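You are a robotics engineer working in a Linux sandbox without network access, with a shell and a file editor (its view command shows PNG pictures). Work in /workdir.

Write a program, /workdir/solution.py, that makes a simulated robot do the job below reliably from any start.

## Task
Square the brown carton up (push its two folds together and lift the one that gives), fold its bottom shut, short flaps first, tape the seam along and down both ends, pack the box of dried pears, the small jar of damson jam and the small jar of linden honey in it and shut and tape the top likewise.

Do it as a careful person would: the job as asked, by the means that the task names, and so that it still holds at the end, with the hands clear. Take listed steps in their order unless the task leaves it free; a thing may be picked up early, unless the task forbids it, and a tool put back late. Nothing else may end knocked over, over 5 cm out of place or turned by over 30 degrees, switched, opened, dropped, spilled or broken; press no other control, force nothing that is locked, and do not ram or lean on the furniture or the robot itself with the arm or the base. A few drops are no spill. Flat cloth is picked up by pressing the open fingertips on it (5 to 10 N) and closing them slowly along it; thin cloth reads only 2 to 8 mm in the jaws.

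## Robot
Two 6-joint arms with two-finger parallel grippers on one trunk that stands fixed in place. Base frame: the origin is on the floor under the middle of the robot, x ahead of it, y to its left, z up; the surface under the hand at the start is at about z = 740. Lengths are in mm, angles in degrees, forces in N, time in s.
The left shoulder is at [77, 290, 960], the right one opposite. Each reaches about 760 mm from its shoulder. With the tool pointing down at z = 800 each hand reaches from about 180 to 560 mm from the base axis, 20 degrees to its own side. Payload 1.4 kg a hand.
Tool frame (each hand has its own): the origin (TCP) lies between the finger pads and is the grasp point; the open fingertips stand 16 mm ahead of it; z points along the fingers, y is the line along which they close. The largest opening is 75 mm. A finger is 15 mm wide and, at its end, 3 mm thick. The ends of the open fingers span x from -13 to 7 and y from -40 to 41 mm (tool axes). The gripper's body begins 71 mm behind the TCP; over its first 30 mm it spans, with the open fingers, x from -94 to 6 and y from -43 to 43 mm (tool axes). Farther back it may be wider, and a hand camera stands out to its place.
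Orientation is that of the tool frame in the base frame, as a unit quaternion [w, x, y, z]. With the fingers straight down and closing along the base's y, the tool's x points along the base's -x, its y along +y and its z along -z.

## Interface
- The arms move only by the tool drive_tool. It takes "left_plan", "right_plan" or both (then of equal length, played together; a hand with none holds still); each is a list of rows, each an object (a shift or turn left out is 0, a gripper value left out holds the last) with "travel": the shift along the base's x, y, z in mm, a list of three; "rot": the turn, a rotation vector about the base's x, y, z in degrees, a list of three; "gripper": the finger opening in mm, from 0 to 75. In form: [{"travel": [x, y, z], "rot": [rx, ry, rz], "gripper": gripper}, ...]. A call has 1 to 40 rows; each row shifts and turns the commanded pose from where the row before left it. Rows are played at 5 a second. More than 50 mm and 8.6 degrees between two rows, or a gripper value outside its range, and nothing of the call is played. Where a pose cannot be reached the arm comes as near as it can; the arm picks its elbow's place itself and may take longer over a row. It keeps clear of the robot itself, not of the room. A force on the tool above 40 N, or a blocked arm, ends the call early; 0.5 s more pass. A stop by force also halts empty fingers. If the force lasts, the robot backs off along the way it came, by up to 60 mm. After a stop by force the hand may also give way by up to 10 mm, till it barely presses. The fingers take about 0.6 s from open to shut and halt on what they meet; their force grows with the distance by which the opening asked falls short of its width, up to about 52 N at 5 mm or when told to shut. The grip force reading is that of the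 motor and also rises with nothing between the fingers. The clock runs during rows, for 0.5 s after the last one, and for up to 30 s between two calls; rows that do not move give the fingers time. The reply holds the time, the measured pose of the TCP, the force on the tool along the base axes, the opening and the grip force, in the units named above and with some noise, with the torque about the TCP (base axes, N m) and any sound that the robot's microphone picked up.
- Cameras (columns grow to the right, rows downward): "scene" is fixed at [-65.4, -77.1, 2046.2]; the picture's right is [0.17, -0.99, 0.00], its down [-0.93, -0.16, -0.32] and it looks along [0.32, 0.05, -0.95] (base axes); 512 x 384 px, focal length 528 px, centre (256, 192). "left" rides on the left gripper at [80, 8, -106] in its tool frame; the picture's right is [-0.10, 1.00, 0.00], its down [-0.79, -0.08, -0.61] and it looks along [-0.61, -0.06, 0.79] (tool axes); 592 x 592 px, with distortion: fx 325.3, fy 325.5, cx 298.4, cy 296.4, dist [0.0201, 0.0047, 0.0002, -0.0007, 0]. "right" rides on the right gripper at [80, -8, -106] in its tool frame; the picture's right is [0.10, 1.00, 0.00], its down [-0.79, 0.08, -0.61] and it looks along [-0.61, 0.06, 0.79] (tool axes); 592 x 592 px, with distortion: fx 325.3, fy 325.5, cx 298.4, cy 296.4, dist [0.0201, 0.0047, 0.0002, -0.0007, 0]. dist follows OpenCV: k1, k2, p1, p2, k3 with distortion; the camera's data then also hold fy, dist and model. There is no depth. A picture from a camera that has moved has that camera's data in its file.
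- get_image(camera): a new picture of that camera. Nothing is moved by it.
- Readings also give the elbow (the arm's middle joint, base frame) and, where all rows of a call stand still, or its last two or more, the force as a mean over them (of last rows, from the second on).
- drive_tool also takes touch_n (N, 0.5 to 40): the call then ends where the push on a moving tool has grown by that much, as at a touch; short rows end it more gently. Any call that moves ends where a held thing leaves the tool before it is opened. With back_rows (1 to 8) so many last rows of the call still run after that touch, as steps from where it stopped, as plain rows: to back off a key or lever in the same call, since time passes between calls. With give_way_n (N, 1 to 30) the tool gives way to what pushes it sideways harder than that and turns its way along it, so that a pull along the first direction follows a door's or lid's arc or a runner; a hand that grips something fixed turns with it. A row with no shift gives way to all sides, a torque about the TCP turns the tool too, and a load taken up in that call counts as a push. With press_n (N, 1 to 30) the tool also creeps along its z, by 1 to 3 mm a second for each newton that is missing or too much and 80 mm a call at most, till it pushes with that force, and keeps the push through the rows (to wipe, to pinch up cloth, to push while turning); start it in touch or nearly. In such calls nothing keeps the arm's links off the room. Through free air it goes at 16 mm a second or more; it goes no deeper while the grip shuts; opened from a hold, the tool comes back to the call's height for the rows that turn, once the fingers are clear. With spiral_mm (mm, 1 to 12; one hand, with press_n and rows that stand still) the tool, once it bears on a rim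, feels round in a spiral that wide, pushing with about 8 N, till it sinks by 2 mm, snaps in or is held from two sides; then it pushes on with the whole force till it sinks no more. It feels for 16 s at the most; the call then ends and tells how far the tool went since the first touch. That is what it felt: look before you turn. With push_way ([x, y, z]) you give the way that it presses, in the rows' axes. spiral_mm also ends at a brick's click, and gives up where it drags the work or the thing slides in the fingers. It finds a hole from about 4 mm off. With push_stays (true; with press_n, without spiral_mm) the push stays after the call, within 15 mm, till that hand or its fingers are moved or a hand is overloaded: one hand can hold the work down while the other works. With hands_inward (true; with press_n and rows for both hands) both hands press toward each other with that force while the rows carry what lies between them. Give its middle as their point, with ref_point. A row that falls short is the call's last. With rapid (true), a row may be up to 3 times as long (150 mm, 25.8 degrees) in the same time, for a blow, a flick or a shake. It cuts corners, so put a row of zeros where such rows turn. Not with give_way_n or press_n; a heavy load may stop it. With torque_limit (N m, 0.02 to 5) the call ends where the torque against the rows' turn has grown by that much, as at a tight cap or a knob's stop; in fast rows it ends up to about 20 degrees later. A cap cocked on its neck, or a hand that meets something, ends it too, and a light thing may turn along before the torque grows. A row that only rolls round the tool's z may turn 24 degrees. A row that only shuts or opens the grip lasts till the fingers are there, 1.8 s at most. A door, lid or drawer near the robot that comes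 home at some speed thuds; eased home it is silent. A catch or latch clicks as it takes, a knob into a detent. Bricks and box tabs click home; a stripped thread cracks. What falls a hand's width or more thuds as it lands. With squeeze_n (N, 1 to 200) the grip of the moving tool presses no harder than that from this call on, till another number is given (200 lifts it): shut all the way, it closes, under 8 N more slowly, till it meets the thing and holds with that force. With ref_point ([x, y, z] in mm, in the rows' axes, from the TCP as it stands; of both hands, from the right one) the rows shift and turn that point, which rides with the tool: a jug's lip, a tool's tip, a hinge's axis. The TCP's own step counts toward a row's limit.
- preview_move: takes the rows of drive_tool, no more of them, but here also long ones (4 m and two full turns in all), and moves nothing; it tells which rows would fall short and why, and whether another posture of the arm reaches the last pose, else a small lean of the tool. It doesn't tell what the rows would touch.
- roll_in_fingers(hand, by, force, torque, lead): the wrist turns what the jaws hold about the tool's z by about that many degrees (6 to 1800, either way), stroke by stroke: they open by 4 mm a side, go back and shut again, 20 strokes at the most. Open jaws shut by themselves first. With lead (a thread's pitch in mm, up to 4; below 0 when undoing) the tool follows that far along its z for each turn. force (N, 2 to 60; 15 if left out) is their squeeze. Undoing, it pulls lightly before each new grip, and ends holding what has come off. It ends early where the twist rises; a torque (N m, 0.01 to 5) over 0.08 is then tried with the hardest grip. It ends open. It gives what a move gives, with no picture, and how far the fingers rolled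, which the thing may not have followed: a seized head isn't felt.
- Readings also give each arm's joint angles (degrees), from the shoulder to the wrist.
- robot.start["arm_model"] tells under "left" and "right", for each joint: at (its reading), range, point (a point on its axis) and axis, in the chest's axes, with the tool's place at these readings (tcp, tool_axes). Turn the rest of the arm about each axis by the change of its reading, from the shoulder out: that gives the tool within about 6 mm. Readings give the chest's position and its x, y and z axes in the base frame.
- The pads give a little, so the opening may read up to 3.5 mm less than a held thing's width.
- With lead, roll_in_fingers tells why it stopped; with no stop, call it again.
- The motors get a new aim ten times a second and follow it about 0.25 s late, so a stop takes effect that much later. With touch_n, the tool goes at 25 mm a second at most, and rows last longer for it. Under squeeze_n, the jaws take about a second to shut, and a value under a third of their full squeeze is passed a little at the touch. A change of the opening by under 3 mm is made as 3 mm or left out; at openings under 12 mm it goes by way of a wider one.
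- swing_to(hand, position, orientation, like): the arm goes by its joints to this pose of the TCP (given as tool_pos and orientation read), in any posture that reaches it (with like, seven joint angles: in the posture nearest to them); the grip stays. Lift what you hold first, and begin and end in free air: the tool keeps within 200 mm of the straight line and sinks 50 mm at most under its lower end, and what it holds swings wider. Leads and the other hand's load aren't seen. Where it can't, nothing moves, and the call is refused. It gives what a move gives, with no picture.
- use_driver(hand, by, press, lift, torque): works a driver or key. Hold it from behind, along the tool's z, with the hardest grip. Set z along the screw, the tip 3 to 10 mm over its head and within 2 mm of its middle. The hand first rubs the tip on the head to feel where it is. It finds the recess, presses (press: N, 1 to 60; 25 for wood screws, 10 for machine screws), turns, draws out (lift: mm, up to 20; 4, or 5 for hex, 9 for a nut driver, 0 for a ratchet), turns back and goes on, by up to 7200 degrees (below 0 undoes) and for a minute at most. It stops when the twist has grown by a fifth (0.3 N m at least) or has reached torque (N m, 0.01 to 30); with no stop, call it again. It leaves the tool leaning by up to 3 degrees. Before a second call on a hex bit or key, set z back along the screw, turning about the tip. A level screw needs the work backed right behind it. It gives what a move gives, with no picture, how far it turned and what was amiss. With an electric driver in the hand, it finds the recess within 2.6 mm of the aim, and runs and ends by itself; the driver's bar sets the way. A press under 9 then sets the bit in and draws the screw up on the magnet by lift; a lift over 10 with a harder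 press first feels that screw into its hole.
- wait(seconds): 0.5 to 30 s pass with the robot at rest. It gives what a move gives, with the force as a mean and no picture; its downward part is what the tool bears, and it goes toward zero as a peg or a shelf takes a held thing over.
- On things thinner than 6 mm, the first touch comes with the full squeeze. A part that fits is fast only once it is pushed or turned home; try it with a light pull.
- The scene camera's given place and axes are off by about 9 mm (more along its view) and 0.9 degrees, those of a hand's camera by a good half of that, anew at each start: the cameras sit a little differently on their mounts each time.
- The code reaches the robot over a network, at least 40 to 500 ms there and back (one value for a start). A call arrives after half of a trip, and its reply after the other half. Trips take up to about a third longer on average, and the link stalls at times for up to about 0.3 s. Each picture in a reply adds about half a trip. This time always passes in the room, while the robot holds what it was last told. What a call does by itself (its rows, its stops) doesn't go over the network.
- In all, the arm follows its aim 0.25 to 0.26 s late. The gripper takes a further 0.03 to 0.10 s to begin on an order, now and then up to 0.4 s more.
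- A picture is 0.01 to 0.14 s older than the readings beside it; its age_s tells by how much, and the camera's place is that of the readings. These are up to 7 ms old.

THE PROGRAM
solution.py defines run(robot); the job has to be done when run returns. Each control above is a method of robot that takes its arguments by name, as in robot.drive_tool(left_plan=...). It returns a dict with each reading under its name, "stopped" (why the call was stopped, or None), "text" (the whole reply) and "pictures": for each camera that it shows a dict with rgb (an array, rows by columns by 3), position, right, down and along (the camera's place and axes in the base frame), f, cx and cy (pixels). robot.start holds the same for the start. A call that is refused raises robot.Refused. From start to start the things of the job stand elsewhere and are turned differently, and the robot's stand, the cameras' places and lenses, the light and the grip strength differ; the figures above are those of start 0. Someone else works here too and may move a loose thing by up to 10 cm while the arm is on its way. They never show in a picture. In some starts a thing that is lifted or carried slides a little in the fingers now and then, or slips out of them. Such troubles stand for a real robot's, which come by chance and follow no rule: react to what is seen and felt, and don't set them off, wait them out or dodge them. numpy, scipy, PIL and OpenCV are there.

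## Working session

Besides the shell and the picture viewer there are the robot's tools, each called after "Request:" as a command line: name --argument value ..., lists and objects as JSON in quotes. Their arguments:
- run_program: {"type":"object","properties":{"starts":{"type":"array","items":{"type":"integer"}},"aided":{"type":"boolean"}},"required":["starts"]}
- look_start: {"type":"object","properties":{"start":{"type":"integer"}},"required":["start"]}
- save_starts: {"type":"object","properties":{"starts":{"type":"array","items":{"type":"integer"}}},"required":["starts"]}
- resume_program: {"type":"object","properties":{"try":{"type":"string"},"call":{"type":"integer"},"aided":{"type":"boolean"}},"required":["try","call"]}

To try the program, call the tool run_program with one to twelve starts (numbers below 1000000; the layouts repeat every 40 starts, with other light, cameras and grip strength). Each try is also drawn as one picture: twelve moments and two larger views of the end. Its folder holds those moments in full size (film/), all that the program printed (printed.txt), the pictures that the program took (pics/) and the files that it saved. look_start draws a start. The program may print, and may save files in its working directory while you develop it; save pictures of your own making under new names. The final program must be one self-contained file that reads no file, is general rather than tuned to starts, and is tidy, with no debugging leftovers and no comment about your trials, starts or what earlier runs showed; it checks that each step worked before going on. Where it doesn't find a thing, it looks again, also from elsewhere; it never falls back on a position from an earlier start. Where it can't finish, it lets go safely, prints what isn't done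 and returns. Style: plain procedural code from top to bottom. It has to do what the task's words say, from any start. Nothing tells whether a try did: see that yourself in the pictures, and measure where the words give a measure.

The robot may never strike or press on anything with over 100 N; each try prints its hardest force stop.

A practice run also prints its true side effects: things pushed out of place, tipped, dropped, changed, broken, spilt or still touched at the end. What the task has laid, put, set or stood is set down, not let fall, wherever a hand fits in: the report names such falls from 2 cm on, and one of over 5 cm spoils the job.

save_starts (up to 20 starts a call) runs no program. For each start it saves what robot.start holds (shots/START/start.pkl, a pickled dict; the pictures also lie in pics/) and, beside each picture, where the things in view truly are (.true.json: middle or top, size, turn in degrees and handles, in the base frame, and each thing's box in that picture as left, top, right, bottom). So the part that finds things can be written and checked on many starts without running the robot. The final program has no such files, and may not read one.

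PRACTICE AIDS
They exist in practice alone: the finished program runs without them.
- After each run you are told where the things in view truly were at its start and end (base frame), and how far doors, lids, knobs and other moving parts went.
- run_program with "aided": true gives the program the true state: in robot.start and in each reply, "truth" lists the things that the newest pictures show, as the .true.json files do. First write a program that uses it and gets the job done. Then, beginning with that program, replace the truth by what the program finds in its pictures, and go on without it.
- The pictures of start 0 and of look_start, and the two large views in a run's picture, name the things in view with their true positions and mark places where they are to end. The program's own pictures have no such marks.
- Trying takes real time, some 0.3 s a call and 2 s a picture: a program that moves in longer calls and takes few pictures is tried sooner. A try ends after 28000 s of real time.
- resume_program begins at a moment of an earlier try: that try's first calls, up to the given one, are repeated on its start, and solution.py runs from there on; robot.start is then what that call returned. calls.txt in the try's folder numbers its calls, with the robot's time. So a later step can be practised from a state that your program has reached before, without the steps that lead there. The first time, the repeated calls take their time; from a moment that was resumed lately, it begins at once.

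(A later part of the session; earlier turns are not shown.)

Request:
run_program --starts '[340,341,342,343,344,345,346,347,348,349,350,351]'

```text
start 340: the program ran to its end; ended at 1622 s after 787 calls; force stops 0; side effects: none; picture: runs/137_start340/film.png
truly, at the start (base frame, mm): brown carton middle [531.0, -160.0, 742.0], turned -93.0 degrees; box of dried pears middle [413.0, 230.0, 770.0], turned 176.0 degrees; brown carton inside top [486.0, -158.0, 813.0], turned -93.0 degrees; small jar of damson jam middle [502.0, 142.0, 776.0], turned -151.0 degrees; small jar of linden honey middle [570.0, -13.0, 776.0], turned -91.0 degrees; brown carton back bottom flap middle [438.0, -296.0, 751.0], turned to 0.0 degrees (shut 90.0, open 0.0); brown carton front bottom flap middle [445.0, -156.0, 742.0], turned to 0.0 degrees (shut 90.0, open 0.0); brown carton right bottom flap middle [440.0, -326.0, 744.0], turned to -0.0 degrees (shut 90.0, open 0.0); brown carton left bottom flap middle [450.0, -126.0, 748.0], turned to 0.0 degrees (shut 90.0, open 0.0); brown carton back wall middle [524.0, -300.0, 751.0], turned to 178.0 degrees (shut 90.0, open 0.0); brown carton left wall middle [532.0, -130.0, 748.0], turned to 2.0 degrees (shut 90.0, open 0.0); brown carton back top flap middle [610.0, -304.0, 751.0], turned to 0.0 degrees (shut 90.0, open 0.0); brown carton front top flap middle [617.0, -165.0, 742.0], turned to 0.0 degrees (shut 90.0, open 0.0); brown carton left top flap middle [615.0, -134.0, 748.0], turned to 0.0 degrees (shut 90.0, open 0.0); red tape gun middle [459.0, -526.0, 769.0], turned 10.0 degrees
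truly, at the end (base frame, mm): brown carton middle [482.0, -25.0, 792.0], turned -54.0 degrees; brown carton back top flap middle [398.0, -94.0, 843.0], turned to 90.3 degrees (shut 90.0, open 0.0); brown carton back wall middle [369.0, -115.0, 792.0], turned to 92.6 degrees (shut 90.0, open 0.0); brown carton right top flap middle [463.0, -124.0, 839.0], turned to 90.0 degrees (shut 90.0, open 0.0); brown carton right wall middle [485.0, -153.0, 792.0], turned to 87.3 degrees (shut 90.0, open 0.0); red tape gun middle [459.0, -530.0, 769.0], turned 14.0 degrees; brown carton front top flap middle [453.0, -46.0, 843.0], turned to 90.3 degrees (shut 90.0, open 0.0); brown carton back bottom flap middle [398.0, -94.0, 742.0], turned to 90.0 degrees (shut 90.0, open 0.0); brown carton left top flap middle [388.0, -15.0, 839.0], turned to 90.0 degrees (shut 90.0, open 0.0); brown carton left wall middle [366.0, 13.0, 792.0], turned to 87.3 degrees (shut 90.0, open 0.0)
truly, parts that move: brown carton back bottom flap turns from 90 (shut) to 0 (open) degrees: 0 at the start, -7.2 to 90.3 on the way, 90 at the end; brown carton front bottom flap turns from 90 (shut) to 0 (open) degrees: 0 at the start, -1.8 to 90.3 on the way, 90 at the end; brown carton right bottom flap turns from 90 (shut) to 0 (open) degrees: -0 at the start, -0 to 107.1 on the way, 89.7 at the end; brown carton left bottom flap turns from 90 (shut) to 0 (open) degrees: 0 at the start, -0.5 to 115 on the way, 89.7 at the end; brown carton back wall turns from 90 (shut) to 0 (open) degrees: 178 at the start, 45 to 178 on the way, 92.6 at the end; brown carton left wall turns from 90 (shut) to 0 (open) degrees: 2 at the start, 2 to 135 on the way, 87.3 at the end; brown carton back top flap turns from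 90 (shut) to 0 (open) degrees: 0 at the start, -1 to 90.4 on the way, 90.3 at the end; brown carton front top flap turns from 90 (shut) to 0 (open) degrees: 0 at the start, -1.5 to 90.3 on the way, 90.3 at the end
The carton is packed, shut and taped.

start 341: the program ran to its end; ended at 2011 s after 972 calls; force stops 0; side effects: none; picture: runs/137_start341/film.png
truly, at the start (base frame, mm): brown carton middle [427.0, -177.0, 742.0], turned -63.0 degrees; box of dried pears middle [568.0, 161.0, 770.0], turned 134.0 degrees; brown carton inside top [387.0, -197.0, 813.0], turned -63.0 degrees; small jar of damson jam middle [315.0, 89.0, 776.0], turned 123.0 degrees; small jar of linden honey middle [414.0, 7.0, 776.0], turned -178.0 degrees; brown carton left bottom flap middle [339.0, -187.0, 748.0], turned to 0.0 degrees (shut 90.0, open 0.0); brown carton front bottom flap middle [349.0, -216.0, 742.0], turned to 0.0 degrees (shut 90.0, open 0.0); brown carton back bottom flap middle [412.0, -341.0, 751.0], turned to 0.0 degrees (shut 90.0, open 0.0); brown carton left wall middle [413.0, -150.0, 748.0], turned to 2.0 degrees (shut 90.0, open 0.0); brown carton back wall middle [489.0, -302.0, 751.0], turned to 178.0 degrees (shut 90.0, open 0.0); brown carton left top flap middle [487.0, -113.0, 748.0], turned to 0.0 degrees (shut 90.0, open 0.0); brown carton front top flap middle [504.0, -138.0, 742.0], turned to 0.0 degrees (shut 90.0, open 0.0); brown carton back top flap middle [567.0, -263.0, 751.0], turned to 0.0 degrees (shut 90.0, open 0.0); folded green t-shirt middle [427.0, 690.0, 771.0], turned -89.0 degrees; folded blue t-shirt middle [430.0, 695.0, 750.0], turned -91.0 degrees; red tape gun middle [513.0, -514.0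, 769.0], turned 5.0 degrees
truly, at the end (base frame, mm): brown carton middle [480.0, -25.0, 792.0], turned -55.0 degrees; brown carton back top flap middle [396.0, -93.0, 843.0], turned to 90.2 degrees (shut 90.0, open 0.0); brown carton back wall middle [367.0, -113.0, 792.0], turned to 92.7 degrees (shut 90.0, open 0.0); brown carton right top flap middle [460.0, -124.0, 839.0], turned to 89.8 degrees (shut 90.0, open 0.0); brown carton right wall middle [482.0, -153.0, 792.0], turned to 87.3 degrees (shut 90.0, open 0.0); brown carton front top flap middle [451.0, -46.0, 843.0], turned to 90.2 degrees (shut 90.0, open 0.0); brown carton back bottom flap middle [396.0, -93.0, 742.0], turned to 90.0 degrees (shut 90.0, open 0.0); brown carton left top flap middle [386.0, -14.0, 839.0], turned to 89.8 degrees (shut 90.0, open 0.0); red tape gun middle [506.0, -512.0, 769.0], turned 5.0 degrees; brown carton left wall middle [364.0, 14.0, 792.0], turned to 87.3 degrees (shut 90.0, open 0.0); folded green t-shirt middle [427.0, 690.0, 771.0], turned -89.0 degrees
truly, parts that move: brown carton left bottom flap turns from 90 (shut) to 0 (open) degrees: 0 at the start, -1.2 to 119 on the way, 89.7 at the end; brown carton front bottom flap turns from 90 (shut) to 0 (open) degrees: 0 at the start, -3.3 to 90.4 on the way, 90 at the end; brown carton back bottom flap turns from 90 (shut) to 0 (open) degrees: 0 at the start, -7.2 to 90.3 on the way, 90 at the end; brown carton left wall turns from 90 (shut) to 0 (open) degrees: 2 at the start, 2 to 135 on the way, 87.3 at the end; brown carton back wall turns from 90 (shut) to 0 (open) degrees: 178 at the start, 45 to 178 on the way, 92.7 at the end; brown carton left top flap turns from 90 (shut) to 0 (open) degrees: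 0 at the start, 0 to 97.7 on the way, 89.8 at the end; brown carton front top flap turns from 90 (shut) to 0 (open) degrees: 0 at the start, -2.3 to 90.3 on the way, 90.2 at the end; brown carton back top flap turns from 90 (shut) to 0 (open) degrees: 0 at the start, -0.7 to 90.3 on the way, 90.2 at the end
Trouble in taping one half of the bottom: a move was stopped (stopped in row 10 (right hand): the held thing left the tool; the commanded pose is now the measured one).
Trouble in taping one half of the top: a move was stopped (stopped in row 9 (right hand): the held thing left the tool; the commanded pose is now the measured one).
Trouble in taping the other half of the top: a move was stopped (stopped in row 16 (right hand): the held thing left the tool; the commanded pose is now the measured one).
The carton is packed, shut and taped.

start 342: the program ran to its end; ended at 1746 s after 811 calls; force stops 0; side effects: none; picture: runs/137_start342/film.png
truly, at the start (base frame, mm): brown carton middle [487.0, -115.0, 742.0], turned -79.0 degrees; box of dried pears middle [614.0, 164.0, 770.0], turned -97.0 degrees; brown carton inside top [443.0, -124.0, 813.0], turned -79.0 degrees; small jar of damson jam middle [405.0, 133.0, 776.0], turned 2.0 degrees; small jar of linden honey middle [483.0, 239.0, 776.0], turned -126.0 degrees; brown carton left bottom flap middle [400.0, -102.0, 748.0], turned to 0.0 degrees (shut 90.0, open 0.0); brown carton front bottom flap middle [402.0, -132.0, 742.0], turned to 0.0 degrees (shut 90.0, open 0.0); brown carton back bottom flap middle [429.0, -269.0, 751.0], turned to 0.0 degrees (shut 90.0, open 0.0); brown carton left wall middle [481.0, -86.0, 748.0], turned to 2.0 degrees (shut 90.0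, open 0.0); brown carton back wall middle [514.0, -253.0, 751.0], turned to 178.0 degrees (shut 90.0, open 0.0); brown carton left top flap middle [562.0, -70.0, 748.0], turned to 0.0 degrees (shut 90.0, open 0.0); brown carton front top flap middle [572.0, -99.0, 742.0], turned to 0.0 degrees (shut 90.0, open 0.0); brown carton back top flap middle [599.0, -236.0, 751.0], turned to 0.0 degrees (shut 90.0, open 0.0)
truly, at the end (base frame, mm): brown carton middle [481.0, -26.0, 792.0], turned -54.0 degrees; brown carton back top flap middle [397.0, -95.0, 843.0], turned to 90.3 degrees (shut 90.0, open 0.0); brown carton back wall middle [368.0, -115.0, 792.0], turned to 92.7 degrees (shut 90.0, open 0.0); brown carton right top flap middle [462.0, -125.0, 839.0], turned to 90.0 degrees (shut 90.0, open 0.0); brown carton right wall middle [484.0, -153.0, 792.0], turned to 87.3 degrees (shut 90.0, open 0.0); red tape gun middle [483.0, -512.0, 769.0], turned 23.0 degrees; brown carton front top flap middle [452.0, -47.0, 843.0], turned to 90.2 degrees (shut 90.0, open 0.0); brown carton back bottom flap middle [397.0, -95.0, 742.0], turned to 90.0 degrees (shut 90.0, open 0.0); brown carton left top flap middle [387.0, -16.0, 839.0], turned to 90.0 degrees (shut 90.0, open 0.0); brown carton left wall middle [365.0, 12.0, 792.0], turned to 87.3 degrees (shut 90.0, open 0.0)
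truly, parts that move: brown carton left bottom flap turns from 90 (shut) to 0 (open) degrees: 0 at the start, -1.3 to 117.3 on the way, 89.7 at the end; brown carton front bottom flap turns from 90 (shut) to 0 (open) degrees: 0 at the start, -2 to 90.3 on the way, 90 at the end; brown carton back bottom flap turns from 90 (shut) to 0 (open) degrees: 0 at the start, -7.4 to 90.3 on the way, 90 at the end; brown carton left wall turns from 90 (shut) to 0 (open) degrees: 2 at the start, 2 to 135 on the way, 87.3 at the end; brown carton back wall turns from 90 (shut) to 0 (open) degrees: 178 at the start, 45 to 178 on the way, 92.7 at the end; brown carton left top flap turns from 90 (shut) to 0 (open) degrees: 0 at the start, 0 to 104 on the way, 90 at the end; brown carton front top flap turns from 90 (shut) to 0 (open) degrees: 0 at the start, -2.2 to 90.3 on the way, 90.2 at the end; brown carton back top flap turns from 90 (shut) to 0 (open) degrees: 0 at the start, -0.5 to 90.4 on the way, 90.3 at the end
The carton is packed, shut and taped.

start 343: the program ran to its end; ended at 1708 s after 828 calls; force stops 0; side effects: none; picture: runs/137_start343/film.png
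truly, at the start (base frame, mm): brown carton middle [429.0, -134.0, 742.0], turned -73.0 degrees; box of dried pears middle [542.0, 149.0, 770.0], turned 78.0 degrees; brown carton inside top [387.0, -147.0, 813.0], turned -73.0 degrees; small jar of damson jam middle [457.0, 63.0, 776.0], turned 172.0 degrees; small jar of linden honey middle [452.0, 193.0, 776.0], turned -30.0 degrees; brown carton left bottom flap middle [342.0, -129.0, 748.0], turned to 0.0 degrees (shut 90.0, open 0.0); brown carton front bottom flap middle [347.0, -159.0, 742.0], turned to 0.0 degrees (shut 90.0, open 0.0); brown carton left wall middle [421.0, -105.0, 748.0], turned to 2.0 degrees (shut 90.0, open 0.0); brown carton back bottom flap middle [387.0, -293.0, 751.0], turned to 0.0 degrees (shut 90.0, open 0.0); brown carton left top flap middle [500.0, -81.0, 748.0], turned to 0.0 degrees (shut 90.0, open 0.0); brown carton back wall middle [470.0, -268.0, 751.0], turned to 178.0 degrees (shut 90.0, open 0.0); brown carton front top flap middle [512.0, -109.0, 742.0], turned to 0.0 degrees (shut 90.0, open 0.0); brown carton back top flap middle [552.0, -243.0, 751.0], turned to 0.0 degrees (shut 90.0, open 0.0); folded green t-shirt middle [427.0, 740.0, 771.0], turned -89.0 degrees; folded blue t-shirt middle [430.0, 744.0, 750.0], turned -91.0 degrees
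truly, at the end (base frame, mm): brown carton middle [478.0, -26.0, 792.0], turned -56.0 degrees; brown carton back top flap middle [393.0, -92.0, 844.0], turned to 88.3 degrees (shut 90.0, open 0.0); brown carton right top flap middle [457.0, -125.0, 839.0], turned to 89.8 degrees (shut 90.0, open 0.0); brown carton back wall middle [363.0, -112.0, 792.0], turned to 92.7 degrees (shut 90.0, open 0.0); brown carton right wall middle [478.0, -153.0, 792.0], turned to 87.3 degrees (shut 90.0, open 0.0); brown carton front top flap middle [449.0, -46.0, 843.0], turned to 90.1 degrees (shut 90.0, open 0.0); brown carton back bottom flap middle [393.0, -92.0, 742.0], turned to 90.0 degrees (shut 90.0, open 0.0); brown carton left top flap middle [385.0, -13.0, 839.0], turned to 89.8 degrees (shut 90.0, open 0.0); brown carton left wall middle [363.0, 15.0, 792.0], turned to 87.3 degrees (shut 90.0, open 0.0); red tape gun middle [557.0, -473.0, 769.0], turned -3.0 degrees
truly, parts that move: brown carton left bottom flap turns from 90 (shut) to 0 (open) degrees: 0 at the start, -0.7 to 119 on the way, 89.7 at the end; brown carton front bottom flap turns from 90 (shut) to 0 (open) degrees: 0 at the start, -2.6 to 90.3 on the way, 90 at the end; brown carton left wall turns from 90 (shut) to 0 (open) degrees: 2 at the start, 2 to 135 on the way, 87.3 at the end; brown carton back bottom flap turns from 90 (shut) to 0 (open) degrees: 0 at the start, -7.7 to 90.3 on the way, 90 at the end; brown carton left top flap turns from 90 (shut) to 0 (open) degrees: 0 at the start, -0.7 to 98.2 on the way, 89.8 at the end; brown carton back wall turns from 90 (shut) to 0 (open) degrees: 178 at the start, 45 to 178 on the way, 92.7 at the end; brown carton front top flap turns from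 90 (shut) to 0 (open) degrees: 0 at the start, -1.6 to 90.3 on the way, 90.1 at the end; brown carton back top flap turns from 90 (shut) to 0 (open) degrees: 0 at the start, -0.6 to 90.3 on the way, 88.3 at the end
The carton is packed, shut and taped.

start 344: the program ran to its end; ended at 1769 s after 845 calls; force stops 0; side effects: none; picture: runs/137_start344/film.png
truly, at the start (base frame, mm): brown carton middle [443.0, -145.0, 742.0], turned -81.0 degrees; box of dried pears middle [423.0, 24.0, 770.0], turned 164.0 degrees; brown carton inside top [399.0, -152.0, 813.0], turned -81.0 degrees; small jar of damson jam middle [348.0, 161.0, 776.0], turned 8.0 degrees; small jar of linden honey middle [495.0, 163.0, 776.0], turned -27.0 degrees; brown carton left bottom flap middle [357.0, -128.0, 748.0], turned to 0.0 degrees (shut 90.0, open 0.0); brown carton front bottom flap middle [357.0, -158.0, 742.0], turned to 0.0 degrees (shut 90.0, open 0.0); brown carton left wall middle [438.0, -115.0, 748.0], turned to 2.0 degrees (shut 90.0, open 0.0); brown carton back bottom flap middle [379.0, -297.0, 751.0], turned to 0.0 degrees (shut 90.0, open 0.0); brown carton back wall middle [464.0, -283.0, 751.0], turned to 178.0 degrees (shut 90.0, open 0.0); brown carton left top flap middle [520.0, -103.0, 748.0], turned to 0.0 degrees (shut 90.0, open 0.0); brown carton front top flap middle [528.0, -132.0, 742.0], turned to 0.0 degrees (shut 90.0, open 0.0); brown carton back top flap middle [549.0, -270.0, 751.0], turned to 0.0 degrees (shut 90.0, open 0.0)
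truly, at the end (base frame, mm): brown carton middle [479.0, -23.0, 792.0], turned -54.0 degrees; brown carton back top flap middle [395.0, -90.0, 843.0], turned to 90.3 degrees (shut 90.0, open 0.0); brown carton back wall middle [365.0, -111.0, 792.0], turned to 92.7 degrees (shut 90.0, open 0.0); brown carton right top flap middle [459.0, -122.0, 839.0], turned to 90.0 degrees (shut 90.0, open 0.0); brown carton right wall middle [481.0, -150.0, 792.0], turned to 87.3 degrees (shut 90.0, open 0.0); brown carton front top flap middle [450.0, -43.0, 843.0], turned to 90.3 degrees (shut 90.0, open 0.0); brown carton back bottom flap middle [395.0, -90.0, 742.0], turned to 90.0 degrees (shut 90.0, open 0.0); brown carton left top flap middle [385.0, -12.0, 839.0], turned to 90.0 degrees (shut 90.0, open 0.0); brown carton left wall middle [363.0, 16.0, 792.0], turned to 87.3 degrees (shut 90.0, open 0.0); red tape gun middle [543.0, -545.0, 769.0], turned -10.0 degrees; folded green t-shirt middle [427.0, 690.0, 771.0], turned -89.0 degrees; folded blue t-shirt middle [430.0, 695.0, 750.0], turned -91.0 degrees
truly, parts that move: brown carton left bottom flap turns from 90 (shut) to 0 (open) degrees: 0 at the start, -1.5 to 117.3 on the way, 89.7 at the end; brown carton front bottom flap turns from 90 (shut) to 0 (open) degrees: 0 at the start, -4 to 90.3 on the way, 90 at the end; brown carton left wall turns from 90 (shut) to 0 (open) degrees: 2 at the start, 2 to 135 on the way, 87.3 at the end; brown carton back bottom flap turns from 90 (shut) to 0 (open) degrees: 0 at the start, -10.5 to 90.3 on the way, 90 at the end; brown carton back wall turns from 90 (shut) to 0 (open) degrees: 178 at the start, 45 to 178 on the way, 92.7 at the end; brown carton left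 top flap turns from 90 (shut) to 0 (open) degrees: 0 at the start, -0.2 to 100.5 on the way, 90 at the end; brown carton front top flap turns from 90 (shut) to 0 (open) degrees: 0 at the start, -1.6 to 90.3 on the way, 90.3 at the end; brown carton back top flap turns from 90 (shut) to 0 (open) degrees: 0 at the start, -1.4 to 90.4 on the way, 90.3 at the end
Trouble in packing the box of dried pears: a move was stopped (stopped in row 5 (left hand): the held thing left the tool; the commanded pose is now the measured one).
The carton is packed, shut and taped.

start 345: the program ran to its end; ended at 1772 s after 802 calls; force stops 0; side effects: none; picture: runs/137_start345/film.png
truly, at the start (base frame, mm): brown carton middle [281.0, -49.0, 742.0], turned -80.0 degrees; box of dried pears middle [419.0, 227.0, 770.0], turned -57.0 degrees; brown carton inside top [237.0, -57.0, 813.0], turned -80.0 degrees; small jar of damson jam middle [308.0, 115.0, 776.0], turned 14.0 degrees; small jar of linden honey middle [267.0, 294.0, 776.0], turned -75.0 degrees; brown carton left wall middle [276.0, -20.0, 748.0], turned to 2.0 degrees (shut 90.0, open 0.0); brown carton left bottom flap middle [195.0, -34.0, 748.0], turned to 0.0 degrees (shut 90.0, open 0.0); brown carton front bottom flap middle [196.0, -64.0, 742.0], turned to 0.0 degrees (shut 90.0, open 0.0); brown carton left top flap middle [357.0, -5.0, 748.0], turned to 0.0 degrees (shut 90.0, open 0.0); brown carton front top flap middle [366.0, -34.0, 742.0], turned to 0.0 degrees (shut 90.0, open 0.0); brown carton back wall middle [305.0, -187.0, 751.0], turned to 178.0 degrees (shut 90.0, open 0.0); brown carton back bottom flap middle [220.0, -202.0, 751.0], turned to 0.0 degrees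 (shut 90.0, open 0.0); brown carton back top flap middle [391.0, -172.0, 751.0], turned to 0.0 degrees (shut 90.0, open 0.0); carton leaflet middle [642.0, -106.0, 873.0], turned -92.0 degrees; red tape gun middle [357.0, -406.0, 769.0], turned 22.0 degrees
truly, at the end (base frame, mm): brown carton middle [442.0, -27.0, 792.0], turned -56.0 degrees; red tape gun middle [354.0, -407.0, 769.0], turned 24.0 degrees; brown carton right top flap middle [421.0, -126.0, 839.0], turned to 89.8 degrees (shut 90.0, open 0.0); brown carton back top flap middle [357.0, -94.0, 843.0], turned to 90.0 degrees (shut 90.0, open 0.0); brown carton back wall middle [327.0, -114.0, 792.0], turned to 92.7 degrees (shut 90.0, open 0.0); brown carton right wall middle [442.0, -155.0, 792.0], turned to 87.3 degrees (shut 90.0, open 0.0); brown carton front top flap middle [413.0, -48.0, 843.0], turned to 90.1 degrees (shut 90.0, open 0.0); brown carton back bottom flap middle [357.0, -94.0, 742.0], turned to 90.0 degrees (shut 90.0, open 0.0); brown carton left top flap middle [349.0, -15.0, 839.0], turned to 89.8 degrees (shut 90.0, open 0.0); brown carton left wall middle [327.0, 13.0, 792.0], turned to 87.3 degrees (shut 90.0, open 0.0); carton leaflet middle [642.0, -106.0, 873.0], turned -92.0 degrees
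truly, parts that move: brown carton left wall turns from 90 (shut) to 0 (open) degrees: 2 at the start, 2 to 135 on the way, 87.3 at the end; brown carton left bottom flap turns from 90 (shut) to 0 (open) degrees: 0 at the start, -1 to 118.3 on the way, 89.7 at the end; brown carton front bottom flap turns from 90 (shut) to 0 (open) degrees: 0 at the start, -1.5 to 90.3 on the way, 90 at the end; brown carton left top flap turns from 90 (shut) to 0 (open) degrees: 0 at the start, 0 to 100.3 on the way, 89.8 at the end; brown carton front top flap turns from 90 (shut) to 0 (open) degrees: 0 at the start, -1.6 to 90.3 on the way, 90.1 at the end; brown carton back wall turns from 90 (shut) to 0 (open) degrees: 178 at the start, 45 to 178 on the way, 92.7 at the end; brown carton back bottom flap turns from 90 (shut) to 0 (open) degrees: 0 at the start, -4.3 to 90.3 on the way, 90 at the end; brown carton back top flap turns from 90 (shut) to 0 (open) degrees: 0 at the start, -0.6 to 90.3 on the way, 90 at the end
The carton is packed, shut and taped.

start 346: the program ran to its end; ended at 1956 s after 843 calls; force stops 0; side effects: none; picture: runs/137_start346/film.png
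truly, at the start (base frame, mm): brown carton middle [395.0, -90.0, 742.0], turned -90.0 degrees; box of dried pears middle [530.0, 161.0, 770.0], turned -70.0 degrees; brown carton inside top [350.0, -90.0, 813.0], turned -90.0 degrees; small jar of damson jam middle [318.0, 69.0, 776.0], turned -15.0 degrees; small jar of linden honey middle [430.0, 153.0, 776.0], turned -70.0 degrees; brown carton left bottom flap middle [313.0, -60.0, 748.0], turned to 0.0 degrees (shut 90.0, open 0.0); brown carton front bottom flap middle [309.0, -90.0, 742.0], turned to 0.0 degrees (shut 90.0, open 0.0); brown carton left wall middle [395.0, -60.0, 748.0], turned to 2.0 degrees (shut 90.0, open 0.0); brown carton back bottom flap middle [309.0, -230.0, 751.0], turned to 0.0 degrees (shut 90.0, open 0.0); brown carton back wall middle [395.0, -230.0, 751.0], turned to 178.0 degrees (shut 90.0, open 0.0); brown carton left top flap middle [477.0, -60.0, 748.0], turned to 0.0 degrees (shut 90.0, open 0.0); brown carton front top flap middle [481.0, -90.0, 742.0], turned to 0.0 degrees (shut 90.0, open 0.0); brown carton back top flap middle [481.0, -230.0, 751.0], turned to 0.0 degrees (shut 90.0, open 0.0); folded green t-shirt middle [377.0, 740.0, 771.0], turned -89.0 degrees; folded blue t-shirt middle [380.0, 745.0, 750.0], turned -91.0 degrees; red tape gun middle [409.0, -476.0, 769.0], turned 10.0 degrees
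truly, at the end (base frame, mm): brown carton middle [484.0, -20.0, 792.0], turned -55.0 degrees; red tape gun middle [403.0, -476.0, 769.0], turned 11.0 degrees; brown carton back top flap middle [400.0, -88.0, 843.0], turned to 90.1 degrees (shut 90.0, open 0.0); brown carton back wall middle [371.0, -108.0, 792.0], turned to 92.4 degrees (shut 90.0, open 0.0); brown carton right top flap middle [465.0, -119.0, 839.0], turned to 89.9 degrees (shut 90.0, open 0.0); brown carton right wall middle [486.0, -147.0, 792.0], turned to 87.6 degrees (shut 90.0, open 0.0); brown carton back bottom flap middle [400.0, -88.0, 742.0], turned to 90.0 degrees (shut 90.0, open 0.0); brown carton front top flap middle [455.0, -41.0, 843.0], turned to 90.3 degrees (shut 90.0, open 0.0); brown carton left top flap middle [390.0, -10.0, 839.0], turned to 89.9 degrees (shut 90.0, open 0.0); brown carton left wall middle [368.0, 18.0, 792.0], turned to 87.6 degrees (shut 90.0, open 0.0)
truly, parts that move: brown carton left bottom flap turns from 90 (shut) to 0 (open) degrees: 0 at the start, -1 to 115.3 on the way, 89.7 at the end; brown carton front bottom flap turns from 90 (shut) to 0 (open) degrees: 0 at the start, -1.5 to 90.4 on the way, 90 at the end; brown carton left wall turns from 90 (shut) to 0 (open) degrees: 2 at the start, 2 to 135 on the way, 87.6 at the end; brown carton back bottom flap turns from 90 (shut) to 0 (open) degrees: 0 at the start, -6.3 to 90.3 on the way, 90 at the end; brown carton back wall turns from 90 (shut) to 0 (open) degrees: 178 at the start, 45 to 178 on the way, 92.4 at the end; brown carton left top flap turns from 90 (shut) to 0 (open) degrees: 0 at the start, 0 to 99.4 on the way, 89.9 at the end; brown carton front top flap turns from 90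 (shut) to 0 (open) degrees: 0 at the start, -2.7 to 90.3 on the way, 90.3 at the end; brown carton back top flap turns from 90 (shut) to 0 (open) degrees: 0 at the start, -1.6 to 90.3 on the way, 90.1 at the end
The carton is packed, shut and taped.

start 347: the program ran to its end; ended at 1680 s after 835 calls; force stops 0; side effects: none; picture: runs/137_start347/film.png
truly, at the start (base frame, mm): box of dried pears middle [357.0, 284.0, 770.0], turned 158.0 degrees; brown carton inside top [466.0, -112.0, 813.0], turned 172.0 degrees; small jar of damson jam middle [482.0, 98.0, 776.0], turned -28.0 degrees; small jar of linden honey middle [324.0, 196.0, 776.0], turned -164.0 degrees; brown carton back wall middle [321.0, -137.0, 751.0], turned to 178.0 degrees (shut 90.0, open 0.0); brown carton right wall middle [291.0, -132.0, 744.0], turned to 2.0 degrees (shut 90.0, open 0.0); brown carton back top flap middle [309.0, -222.0, 751.0], turned to 0.0 degrees (shut 90.0, open 0.0); brown carton back bottom flap middle [333.0, -51.0, 751.0], turned to 0.0 degrees (shut 90.0, open 0.0); brown carton right top flap middle [280.0, -214.0, 744.0], turned to -0.0 degrees (shut 90.0, open 0.0); brown carton right bottom flap middle [303.0, -51.0, 744.0], turned to -0.0 degrees (shut 90.0, open 0.0); brown carton front top flap middle [448.0, -242.0, 742.0], turned to 0.0 degrees (shut 90.0, open 0.0); brown carton front bottom flap middle [472.0, -71.0, 742.0], turned to 0.0 degrees (shut 90.0, open 0.0); brown carton left wall middle [490.0, -161.0, 748.0], turned to 2.0 degrees (shut 90.0, open 0.0); brown carton left top flap middle [478.0, -242.0, 748.0], turned to 0.0 degrees (shut 90.0, open 0.0); brown carton left bottom flap middle [501.0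, -79.0, 748.0], turned to 0.0 degrees (shut 90.0, open 0.0); red tape gun middle [409.0, -476.0, 769.0], turned 10.0 degrees
truly, at the end (base frame, mm): brown carton middle [477.0, -28.0, 792.0], turned -56.0 degrees; red tape gun middle [409.0, -475.0, 769.0], turned 10.0 degrees; brown carton back top flap middle [392.0, -94.0, 843.0], turned to 90.3 degrees (shut 90.0, open 0.0); brown carton right top flap middle [456.0, -127.0, 839.0], turned to 90.0 degrees (shut 90.0, open 0.0); brown carton back wall middle [362.0, -114.0, 792.0], turned to 92.7 degrees (shut 90.0, open 0.0); brown carton right wall middle [477.0, -155.0, 792.0], turned to 87.3 degrees (shut 90.0, open 0.0); brown carton front top flap middle [448.0, -48.0, 843.0], turned to 90.3 degrees (shut 90.0, open 0.0); brown carton back bottom flap middle [392.0, -94.0, 742.0], turned to 90.0 degrees (shut 90.0, open 0.0); brown carton left top flap middle [384.0, -15.0, 839.0], turned to 90.0 degrees (shut 90.0, open 0.0); brown carton left wall middle [362.0, 13.0, 792.0], turned to 87.3 degrees (shut 90.0, open 0.0)
truly, parts that move: brown carton back wall turns from 90 (shut) to 0 (open) degrees: 178 at the start, 45 to 178 on the way, 92.7 at the end; brown carton right wall turns from 90 (shut) to 0 (open) degrees: 2 at the start, 2 to 87.3 on the way, 87.3 at the end; brown carton back top flap turns from 90 (shut) to 0 (open) degrees: 0 at the start, -0.5 to 90.4 on the way, 90.3 at the end; brown carton back bottom flap turns from 90 (shut) to 0 (open) degrees: 0 at the start, -7.4 to 90.3 on the way, 90 at the end; brown carton right top flap turns from 90 (shut) to 0 (open) degrees: -0 at the start, -0.1 to 105.8 on the way, 90 at the end; brown carton right bottom flap turns from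 90 (shut) to 0 (open) degrees: -0 at the start, -0.1 to 107.1 on the way, 89.7 at the end; brown carton front top flap turns from 90 (shut) to 0 (open) degrees: 0 at the start, -1.5 to 90.3 on the way, 90.3 at the end; brown carton front bottom flap turns from 90 (shut) to 0 (open) degrees: 0 at the start, -2.5 to 90.4 on the way, 90 at the end
The carton is packed, shut and taped.

start 348: the program ran to its end; ended at 1791 s after 797 calls; force stops 0; side effects: none; picture: runs/137_start348/film.png
truly, at the start (base frame, mm): box of dried pears middle [579.0, 57.0, 770.0], turned -128.0 degrees; brown carton inside top [449.0, -192.0, 813.0], turned -91.0 degrees; small jar of damson jam middle [414.0, 66.0, 776.0], turned -50.0 degrees; small jar of linden honey middle [374.0, 229.0, 776.0], turned 14.0 degrees; brown carton left bottom flap middle [412.0, -162.0, 748.0], turned to 0.0 degrees (shut 90.0, open 0.0); brown carton front bottom flap middle [408.0, -192.0, 742.0], turned to 0.0 degrees (shut 90.0, open 0.0); brown carton left wall middle [494.0, -162.0, 748.0], turned to 2.0 degrees (shut 90.0, open 0.0); brown carton back bottom flap middle [406.0, -332.0, 751.0], turned to 0.0 degrees (shut 90.0, open 0.0); brown carton back wall middle [493.0, -332.0, 751.0], turned to 178.0 degrees (shut 90.0, open 0.0); folded green t-shirt middle [427.0, 690.0, 771.0], turned -89.0 degrees; brown carton left top flap middle [577.0, -163.0, 748.0], turned to 0.0 degrees (shut 90.0, open 0.0); brown carton front top flap middle [580.0, -193.0, 742.0], turned to 0.0 degrees (shut 90.0, open 0.0); folded blue t-shirt middle [430.0, 694.0, 750.0], turned -91.0 degrees; brown carton back top flap middle [579.0, -333.0, 751.0], turned to 0.0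 degrees (shut 90.0, open 0.0)
truly, at the end (base frame, mm): brown carton middle [477.0, -28.0, 792.0], turned -54.0 degrees; brown carton back top flap middle [393.0, -95.0, 843.0], turned to 90.3 degrees (shut 90.0, open 0.0); brown carton back wall middle [364.0, -116.0, 792.0], turned to 92.4 degrees (shut 90.0, open 0.0); brown carton right top flap middle [458.0, -127.0, 839.0], turned to 90.0 degrees (shut 90.0, open 0.0); brown carton right wall middle [480.0, -155.0, 792.0], turned to 87.6 degrees (shut 90.0, open 0.0); brown carton front top flap middle [448.0, -49.0, 843.0], turned to 90.3 degrees (shut 90.0, open 0.0); brown carton back bottom flap middle [393.0, -95.0, 742.0], turned to 90.0 degrees (shut 90.0, open 0.0); brown carton left top flap middle [383.0, -17.0, 839.0], turned to 90.0 degrees (shut 90.0, open 0.0); brown carton left wall middle [361.0, 11.0, 792.0], turned to 87.6 degrees (shut 90.0, open 0.0); red tape gun middle [581.0, -502.0, 769.0], turned 1.0 degrees; folded green t-shirt middle [427.0, 690.0, 771.0], turned -89.0 degrees; folded blue t-shirt middle [430.0, 694.0, 750.0], turned -91.0 degrees
truly, parts that move: brown carton left bottom flap turns from 90 (shut) to 0 (open) degrees: 0 at the start, -1.1 to 118.8 on the way, 89.7 at the end; brown carton front bottom flap turns from 90 (shut) to 0 (open) degrees: 0 at the start, -1.8 to 90.3 on the way, 90 at the end; brown carton left wall turns from 90 (shut) to 0 (open) degrees: 2 at the start, 2 to 135 on the way, 87.6 at the end; brown carton back bottom flap turns from 90 (shut) to 0 (open) degrees: 0 at the start, -10.8 to 90.3 on the way, 90 at the end; brown carton back wall turns from 90 (shut) to 0 (open) degrees: 178 at the start, 45 to 178 on the way, 92.4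 at the end; brown carton left top flap turns from 90 (shut) to 0 (open) degrees: 0 at the start, -0.1 to 105.1 on the way, 90 at the end; brown carton front top flap turns from 90 (shut) to 0 (open) degrees: 0 at the start, -1.5 to 90.3 on the way, 90.3 at the end; brown carton back top flap turns from 90 (shut) to 0 (open) degrees: 0 at the start, -1.1 to 90.4 on the way, 90.3 at the end
The carton is packed, shut and taped.

start 349: the program ran to its end; ended at 1931 s after 971 calls; force stops 1, the hardest at 40 N; side effects: none; picture: runs/137_start349/film.png
truly, at the start (base frame, mm): brown carton middle [478.0, -129.0, 742.0], turned -96.0 degrees; box of dried pears middle [472.0, 148.0, 770.0], turned -76.0 degrees; brown carton inside top [434.0, -125.0, 813.0], turned -96.0 degrees; small jar of damson jam middle [321.0, 221.0, 776.0], turned 136.0 degrees; small jar of linden honey middle [459.0, 257.0, 776.0], turned 13.0 degrees; brown carton left bottom flap middle [399.0, -91.0, 748.0], turned to 0.0 degrees (shut 90.0, open 0.0); brown carton front bottom flap middle [393.0, -120.0, 742.0], turned to 0.0 degrees (shut 90.0, open 0.0); brown carton back bottom flap middle [378.0, -259.0, 751.0], turned to 0.0 degrees (shut 90.0, open 0.0); brown carton left wall middle [481.0, -99.0, 748.0], turned to 2.0 degrees (shut 90.0, open 0.0); folded green t-shirt middle [427.0, 740.0, 771.0], turned -89.0 degrees; brown carton back wall middle [464.0, -268.0, 751.0], turned to 178.0 degrees (shut 90.0, open 0.0); folded blue t-shirt middle [430.0, 744.0, 750.0], turned -91.0 degrees; brown carton left top flap middle [563.0, -108.0, 748.0], turned to 0.0 degrees (shut 90.0, open 0.0); brown carton front top flap middle [564.0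, -138.0, 742.0], turned to 0.0 degrees (shut 90.0, open 0.0); brown carton back top flap middle [550.0, -277.0, 751.0], turned to 0.0 degrees (shut 90.0, open 0.0)
truly, at the end (base frame, mm): brown carton middle [481.0, -22.0, 792.0], turned -55.0 degrees; brown carton back top flap middle [396.0, -89.0, 843.0], turned to 90.3 degrees (shut 90.0, open 0.0); brown carton back wall middle [367.0, -109.0, 792.0], turned to 92.7 degrees (shut 90.0, open 0.0); brown carton right top flap middle [461.0, -121.0, 839.0], turned to 90.0 degrees (shut 90.0, open 0.0); red tape gun middle [473.0, -446.0, 769.0], turned -6.0 degrees; brown carton right wall middle [482.0, -149.0, 792.0], turned to 87.3 degrees (shut 90.0, open 0.0); brown carton front top flap middle [452.0, -42.0, 843.0], turned to 90.3 degrees (shut 90.0, open 0.0); brown carton back bottom flap middle [396.0, -89.0, 742.0], turned to 90.0 degrees (shut 90.0, open 0.0); brown carton left top flap middle [387.0, -11.0, 839.0], turned to 90.0 degrees (shut 90.0, open 0.0); brown carton left wall middle [365.0, 18.0, 792.0], turned to 87.3 degrees (shut 90.0, open 0.0)
truly, parts that move: brown carton left bottom flap turns from 90 (shut) to 0 (open) degrees: 0 at the start, -1.1 to 112.5 on the way, 89.7 at the end; brown carton front bottom flap turns from 90 (shut) to 0 (open) degrees: 0 at the start, -2.6 to 90.4 on the way, 90 at the end; brown carton back bottom flap turns from 90 (shut) to 0 (open) degrees: 0 at the start, -5.6 to 90.3 on the way, 90 at the end; brown carton left wall turns from 90 (shut) to 0 (open) degrees: 2 at the start, 2 to 135 on the way, 87.3 at the end; brown carton back wall turns from 90 (shut) to 0 (open) degrees: 178 at the start, 45 to 178 on the way, 92.7 at the end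; brown carton left top flap turns from 90 (shut) to 0 (open) degrees: 0 at the start, 0 to 106.1 on the way, 90 at the end; brown carton front top flap turns from 90 (shut) to 0 (open) degrees: 0 at the start, -1.7 to 90.3 on the way, 90.3 at the end; brown carton back top flap turns from 90 (shut) to 0 (open) degrees: 0 at the start, -0.8 to 90.4 on the way, 90.3 at the end
Trouble in taping one half of the bottom: a move was stopped (stopped in row 20 (right hand): the held thing left the tool; the commanded pose is now the measured one).
Trouble in taping the other half of the bottom: a move was stopped (stopped in row 9 (right hand): the force on the tool passed its limit at 40 N (the readings are from after the stop); the commanded pose is now the measured one).
The carton is packed, shut and taped.

start 350: the program ran to its end; ended at 1602 s after 776 calls; force stops 0; side effects: none; picture: runs/137_start350/film.png
truly, at the start (base frame, mm): brown carton middle [483.0, -134.0, 742.0], turned -67.0 degrees; box of dried pears middle [506.0, 229.0, 770.0], turned -172.0 degrees; brown carton inside top [442.0, -151.0, 813.0], turned -67.0 degrees; small jar of damson jam middle [462.0, 111.0, 776.0], turned -37.0 degrees; small jar of linden honey middle [349.0, 219.0, 776.0], turned 36.0 degrees; brown carton left bottom flap middle [396.0, -138.0, 748.0], turned to 0.0 degrees (shut 90.0, open 0.0); brown carton front bottom flap middle [404.0, -167.0, 742.0], turned to 0.0 degrees (shut 90.0, open 0.0); brown carton left wall middle [472.0, -106.0, 748.0], turned to 2.0 degrees (shut 90.0, open 0.0); brown carton back bottom flap middle [457.0, -297.0, 751.0], turned to 0.0 degrees (shut 90.0, open 0.0); brown carton left top flap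 middle [548.0, -75.0, 748.0], turned to 0.0 degrees (shut 90.0, open 0.0); brown carton front top flap middle [563.0, -101.0, 742.0], turned to 0.0 degrees (shut 90.0, open 0.0); brown carton back wall middle [537.0, -263.0, 751.0], turned to 178.0 degrees (shut 90.0, open 0.0)
truly, at the end (base frame, mm): brown carton middle [475.0, -22.0, 792.0], turned -53.0 degrees; brown carton back top flap middle [393.0, -92.0, 843.0], turned to 90.3 degrees (shut 90.0, open 0.0); brown carton back wall middle [364.0, -114.0, 792.0], turned to 92.6 degrees (shut 90.0, open 0.0); brown carton right top flap middle [458.0, -122.0, 839.0], turned to 90.0 degrees (shut 90.0, open 0.0); brown carton right wall middle [481.0, -149.0, 792.0], turned to 87.4 degrees (shut 90.0, open 0.0); red tape gun middle [512.0, -449.0, 769.0], turned 19.0 degrees; brown carton front top flap middle [446.0, -44.0, 843.0], turned to 90.3 degrees (shut 90.0, open 0.0); brown carton back bottom flap middle [393.0, -92.0, 742.0], turned to 90.0 degrees (shut 90.0, open 0.0); brown carton left top flap middle [381.0, -15.0, 839.0], turned to 90.0 degrees (shut 90.0, open 0.0); brown carton left wall middle [358.0, 13.0, 792.0], turned to 87.4 degrees (shut 90.0, open 0.0)
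truly, parts that move: brown carton left bottom flap turns from 90 (shut) to 0 (open) degrees: 0 at the start, -1.3 to 111.3 on the way, 89.7 at the end; brown carton front bottom flap turns from 90 (shut) to 0 (open) degrees: 0 at the start, -1.5 to 90.3 on the way, 90 at the end; brown carton left wall turns from 90 (shut) to 0 (open) degrees: 2 at the start, 2 to 135 on the way, 87.4 at the end; brown carton back bottom flap turns from 90 (shut) to 0 (open) degrees: 0 at the start, -6.9 to 90.3 on the way, 90 at the end; brown carton left top flap turns from 90 (shut) to 0 (open) degrees: 0 at the start, -0.1 to 105.6 on the way, 90 at the end; brown carton front top flap turns from 90 (shut) to 0 (open) degrees: 0 at the start, -1.5 to 90.3 on the way, 90.3 at the end; brown carton back wall turns from 90 (shut) to 0 (open) degrees: 178 at the start, 45 to 178 on the way, 92.6 at the end; brown carton back top flap turns from 90 (shut) to 0 (open) degrees: 0 at the start, -1.3 to 90.4 on the way, 90.3 at the end
The carton is packed, shut and taped.

start 351: the program ran to its end; ended at 1812 s after 886 calls; force stops 0; side effects: none; picture: runs/137_start351/film.png
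truly, at the start (base frame, mm): brown carton middle [318.0, -206.0, 742.0], turned -26.0 degrees; box of dried pears middle [621.0, 5.0, 770.0], turned -87.0 degrees; brown carton inside top [299.0, -246.0, 813.0], turned -26.0 degrees; small jar of damson jam middle [381.0, 143.0, 776.0], turned -168.0 degrees; small jar of linden honey middle [448.0, -17.0, 776.0], turned -40.0 degrees; brown carton left bottom flap middle [255.0, -268.0, 748.0], turned to 0.0 degrees (shut 90.0, open 0.0); brown carton left wall middle [291.0, -193.0, 748.0], turned to 2.0 degrees (shut 90.0, open 0.0); brown carton front bottom flap middle [281.0, -284.0, 742.0], turned to 0.0 degrees (shut 90.0, open 0.0); brown carton back bottom flap middle [407.0, -345.0, 751.0], turned to 0.0 degrees (shut 90.0, open 0.0); brown carton back wall middle [444.0, -267.0, 751.0], turned to 178.0 degrees (shut 90.0, open 0.0); brown carton left top flap middle [326.0, -119.0, 748.0], turned to 0.0 degrees (shut 90.0, open 0.0); brown carton front top flap middle [355.0, -128.0, 742.0], turned to 0.0 degrees (shut 90.0, open 0.0); brown carton back top flap middle [481.0, -189.0, 751.0], turned to 0.0 degrees (shut 90.0, open 0.0); folded green t-shirt middle [377.0, 690.0, 771.0], turned -89.0 degrees; folded blue t-shirt middle [380.0, 694.0, 750.0], turned -91.0 degrees; red tape gun middle [505.0, -563.0, 769.0], turned 10.0 degrees
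truly, at the end (base frame, mm): brown carton middle [475.0, -27.0, 792.0], turned -54.0 degrees; brown carton back top flap middle [392.0, -95.0, 843.0], turned to 89.8 degrees (shut 90.0, open 0.0); brown carton back wall middle [363.0, -116.0, 792.0], turned to 92.7 degrees (shut 90.0, open 0.0); brown carton right top flap middle [456.0, -126.0, 839.0], turned to 89.9 degrees (shut 90.0, open 0.0); brown carton right wall middle [478.0, -155.0, 792.0], turned to 87.3 degrees (shut 90.0, open 0.0); brown carton front top flap middle [446.0, -48.0, 843.0], turned to 90.2 degrees (shut 90.0, open 0.0); brown carton back bottom flap middle [392.0, -95.0, 742.0], turned to 90.0 degrees (shut 90.0, open 0.0); brown carton left top flap middle [382.0, -17.0, 839.0], turned to 89.9 degrees (shut 90.0, open 0.0); red tape gun middle [503.0, -565.0, 769.0], turned 12.0 degrees; brown carton left wall middle [359.0, 11.0, 792.0], turned to 87.3 degrees (shut 90.0, open 0.0); folded green t-shirt middle [377.0, 690.0, 771.0], turned -89.0 degrees
truly, parts that move: brown carton left bottom flap turns from 90 (shut) to 0 (open) degrees: 0 at the start, -1 to 114 on the way, 89.7 at the end; brown carton left wall turns from 90 (shut) to 0 (open) degrees: 2 at the start, 2 to 135 on the way, 87.3 at the end; brown carton front bottom flap turns from 90 (shut) to 0 (open) degrees: 0 at the start, -2 to 90.3 on the way, 90 at the end; brown carton back bottom flap turns from 90 (shut) to 0 (open) degrees: 0 at the start, -7.9 to 90.3 on the way, 90 at the end; brown carton back wall turns from 90 (shut) to 0 (open) degrees: 178 at the start, 45 to 178 on the way, 92.7 at the end; brown carton left top flap turns from 90 (shut) to 0 (open) degrees: 0 at the start, -0.4 to 105.7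 on the way, 89.9 at the end; brown carton front top flap turns from 90 (shut) to 0 (open) degrees: 0 at the start, -1.6 to 90.3 on the way, 90.2 at the end; brown carton back top flap turns from 90 (shut) to 0 (open) degrees: 0 at the start, -1.6 to 90.4 on the way, 89.8 at the end
Trouble in packing the jar of linden honey: a move was stopped (stopped in row 4 (left hand): the held thing left the tool; the commanded pose is now the measured one).
Trouble in taping the other half of the top: a move was stopped (stopped in row 5 (right hand): the held thing left the tool; the commanded pose is now the measured one).
The carton is packed, shut and taped.
```

```bash
cd /workdir; cmp solution.py sol137.py && echo same; wc solution.py; ls runs | grep '^137' ; ls runs/137_start340 runs/137_start340/film; cat tmp/mo.py
```

```text
same
  2084  14679 106140 solution.py
137_start340
137_start341
137_start342
137_start343
137_start344
137_start345
137_start346
137_start347
137_start348
137_start349
137_start350
137_start351
runs/137_start340:
calls.txt
film
film.png
pics
printed.txt
solution.py

runs/137_start340/film:
00_0s.png
01_53s.png
02_98s.png
03_162s.png
04_272s.png
05_373s.png
06_584s.png
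07_770s.png
08_951s.png
09_1171s.png
10_1370s.png
11_1622s.png
import sys,glob,cv2,numpy as np
sys.path.insert(0,'/workdir/tmp')
from L import grid,text
run=sys.argv[1];cols=int(sys.argv[2]);sc=float(sys.argv[3])
grid([text(cv2.imread(glob.glob(f'/workdir/runs/{run}/pics/{n}*.png')[0]),n) for n in sys.argv[4:]],cols,sc)
```

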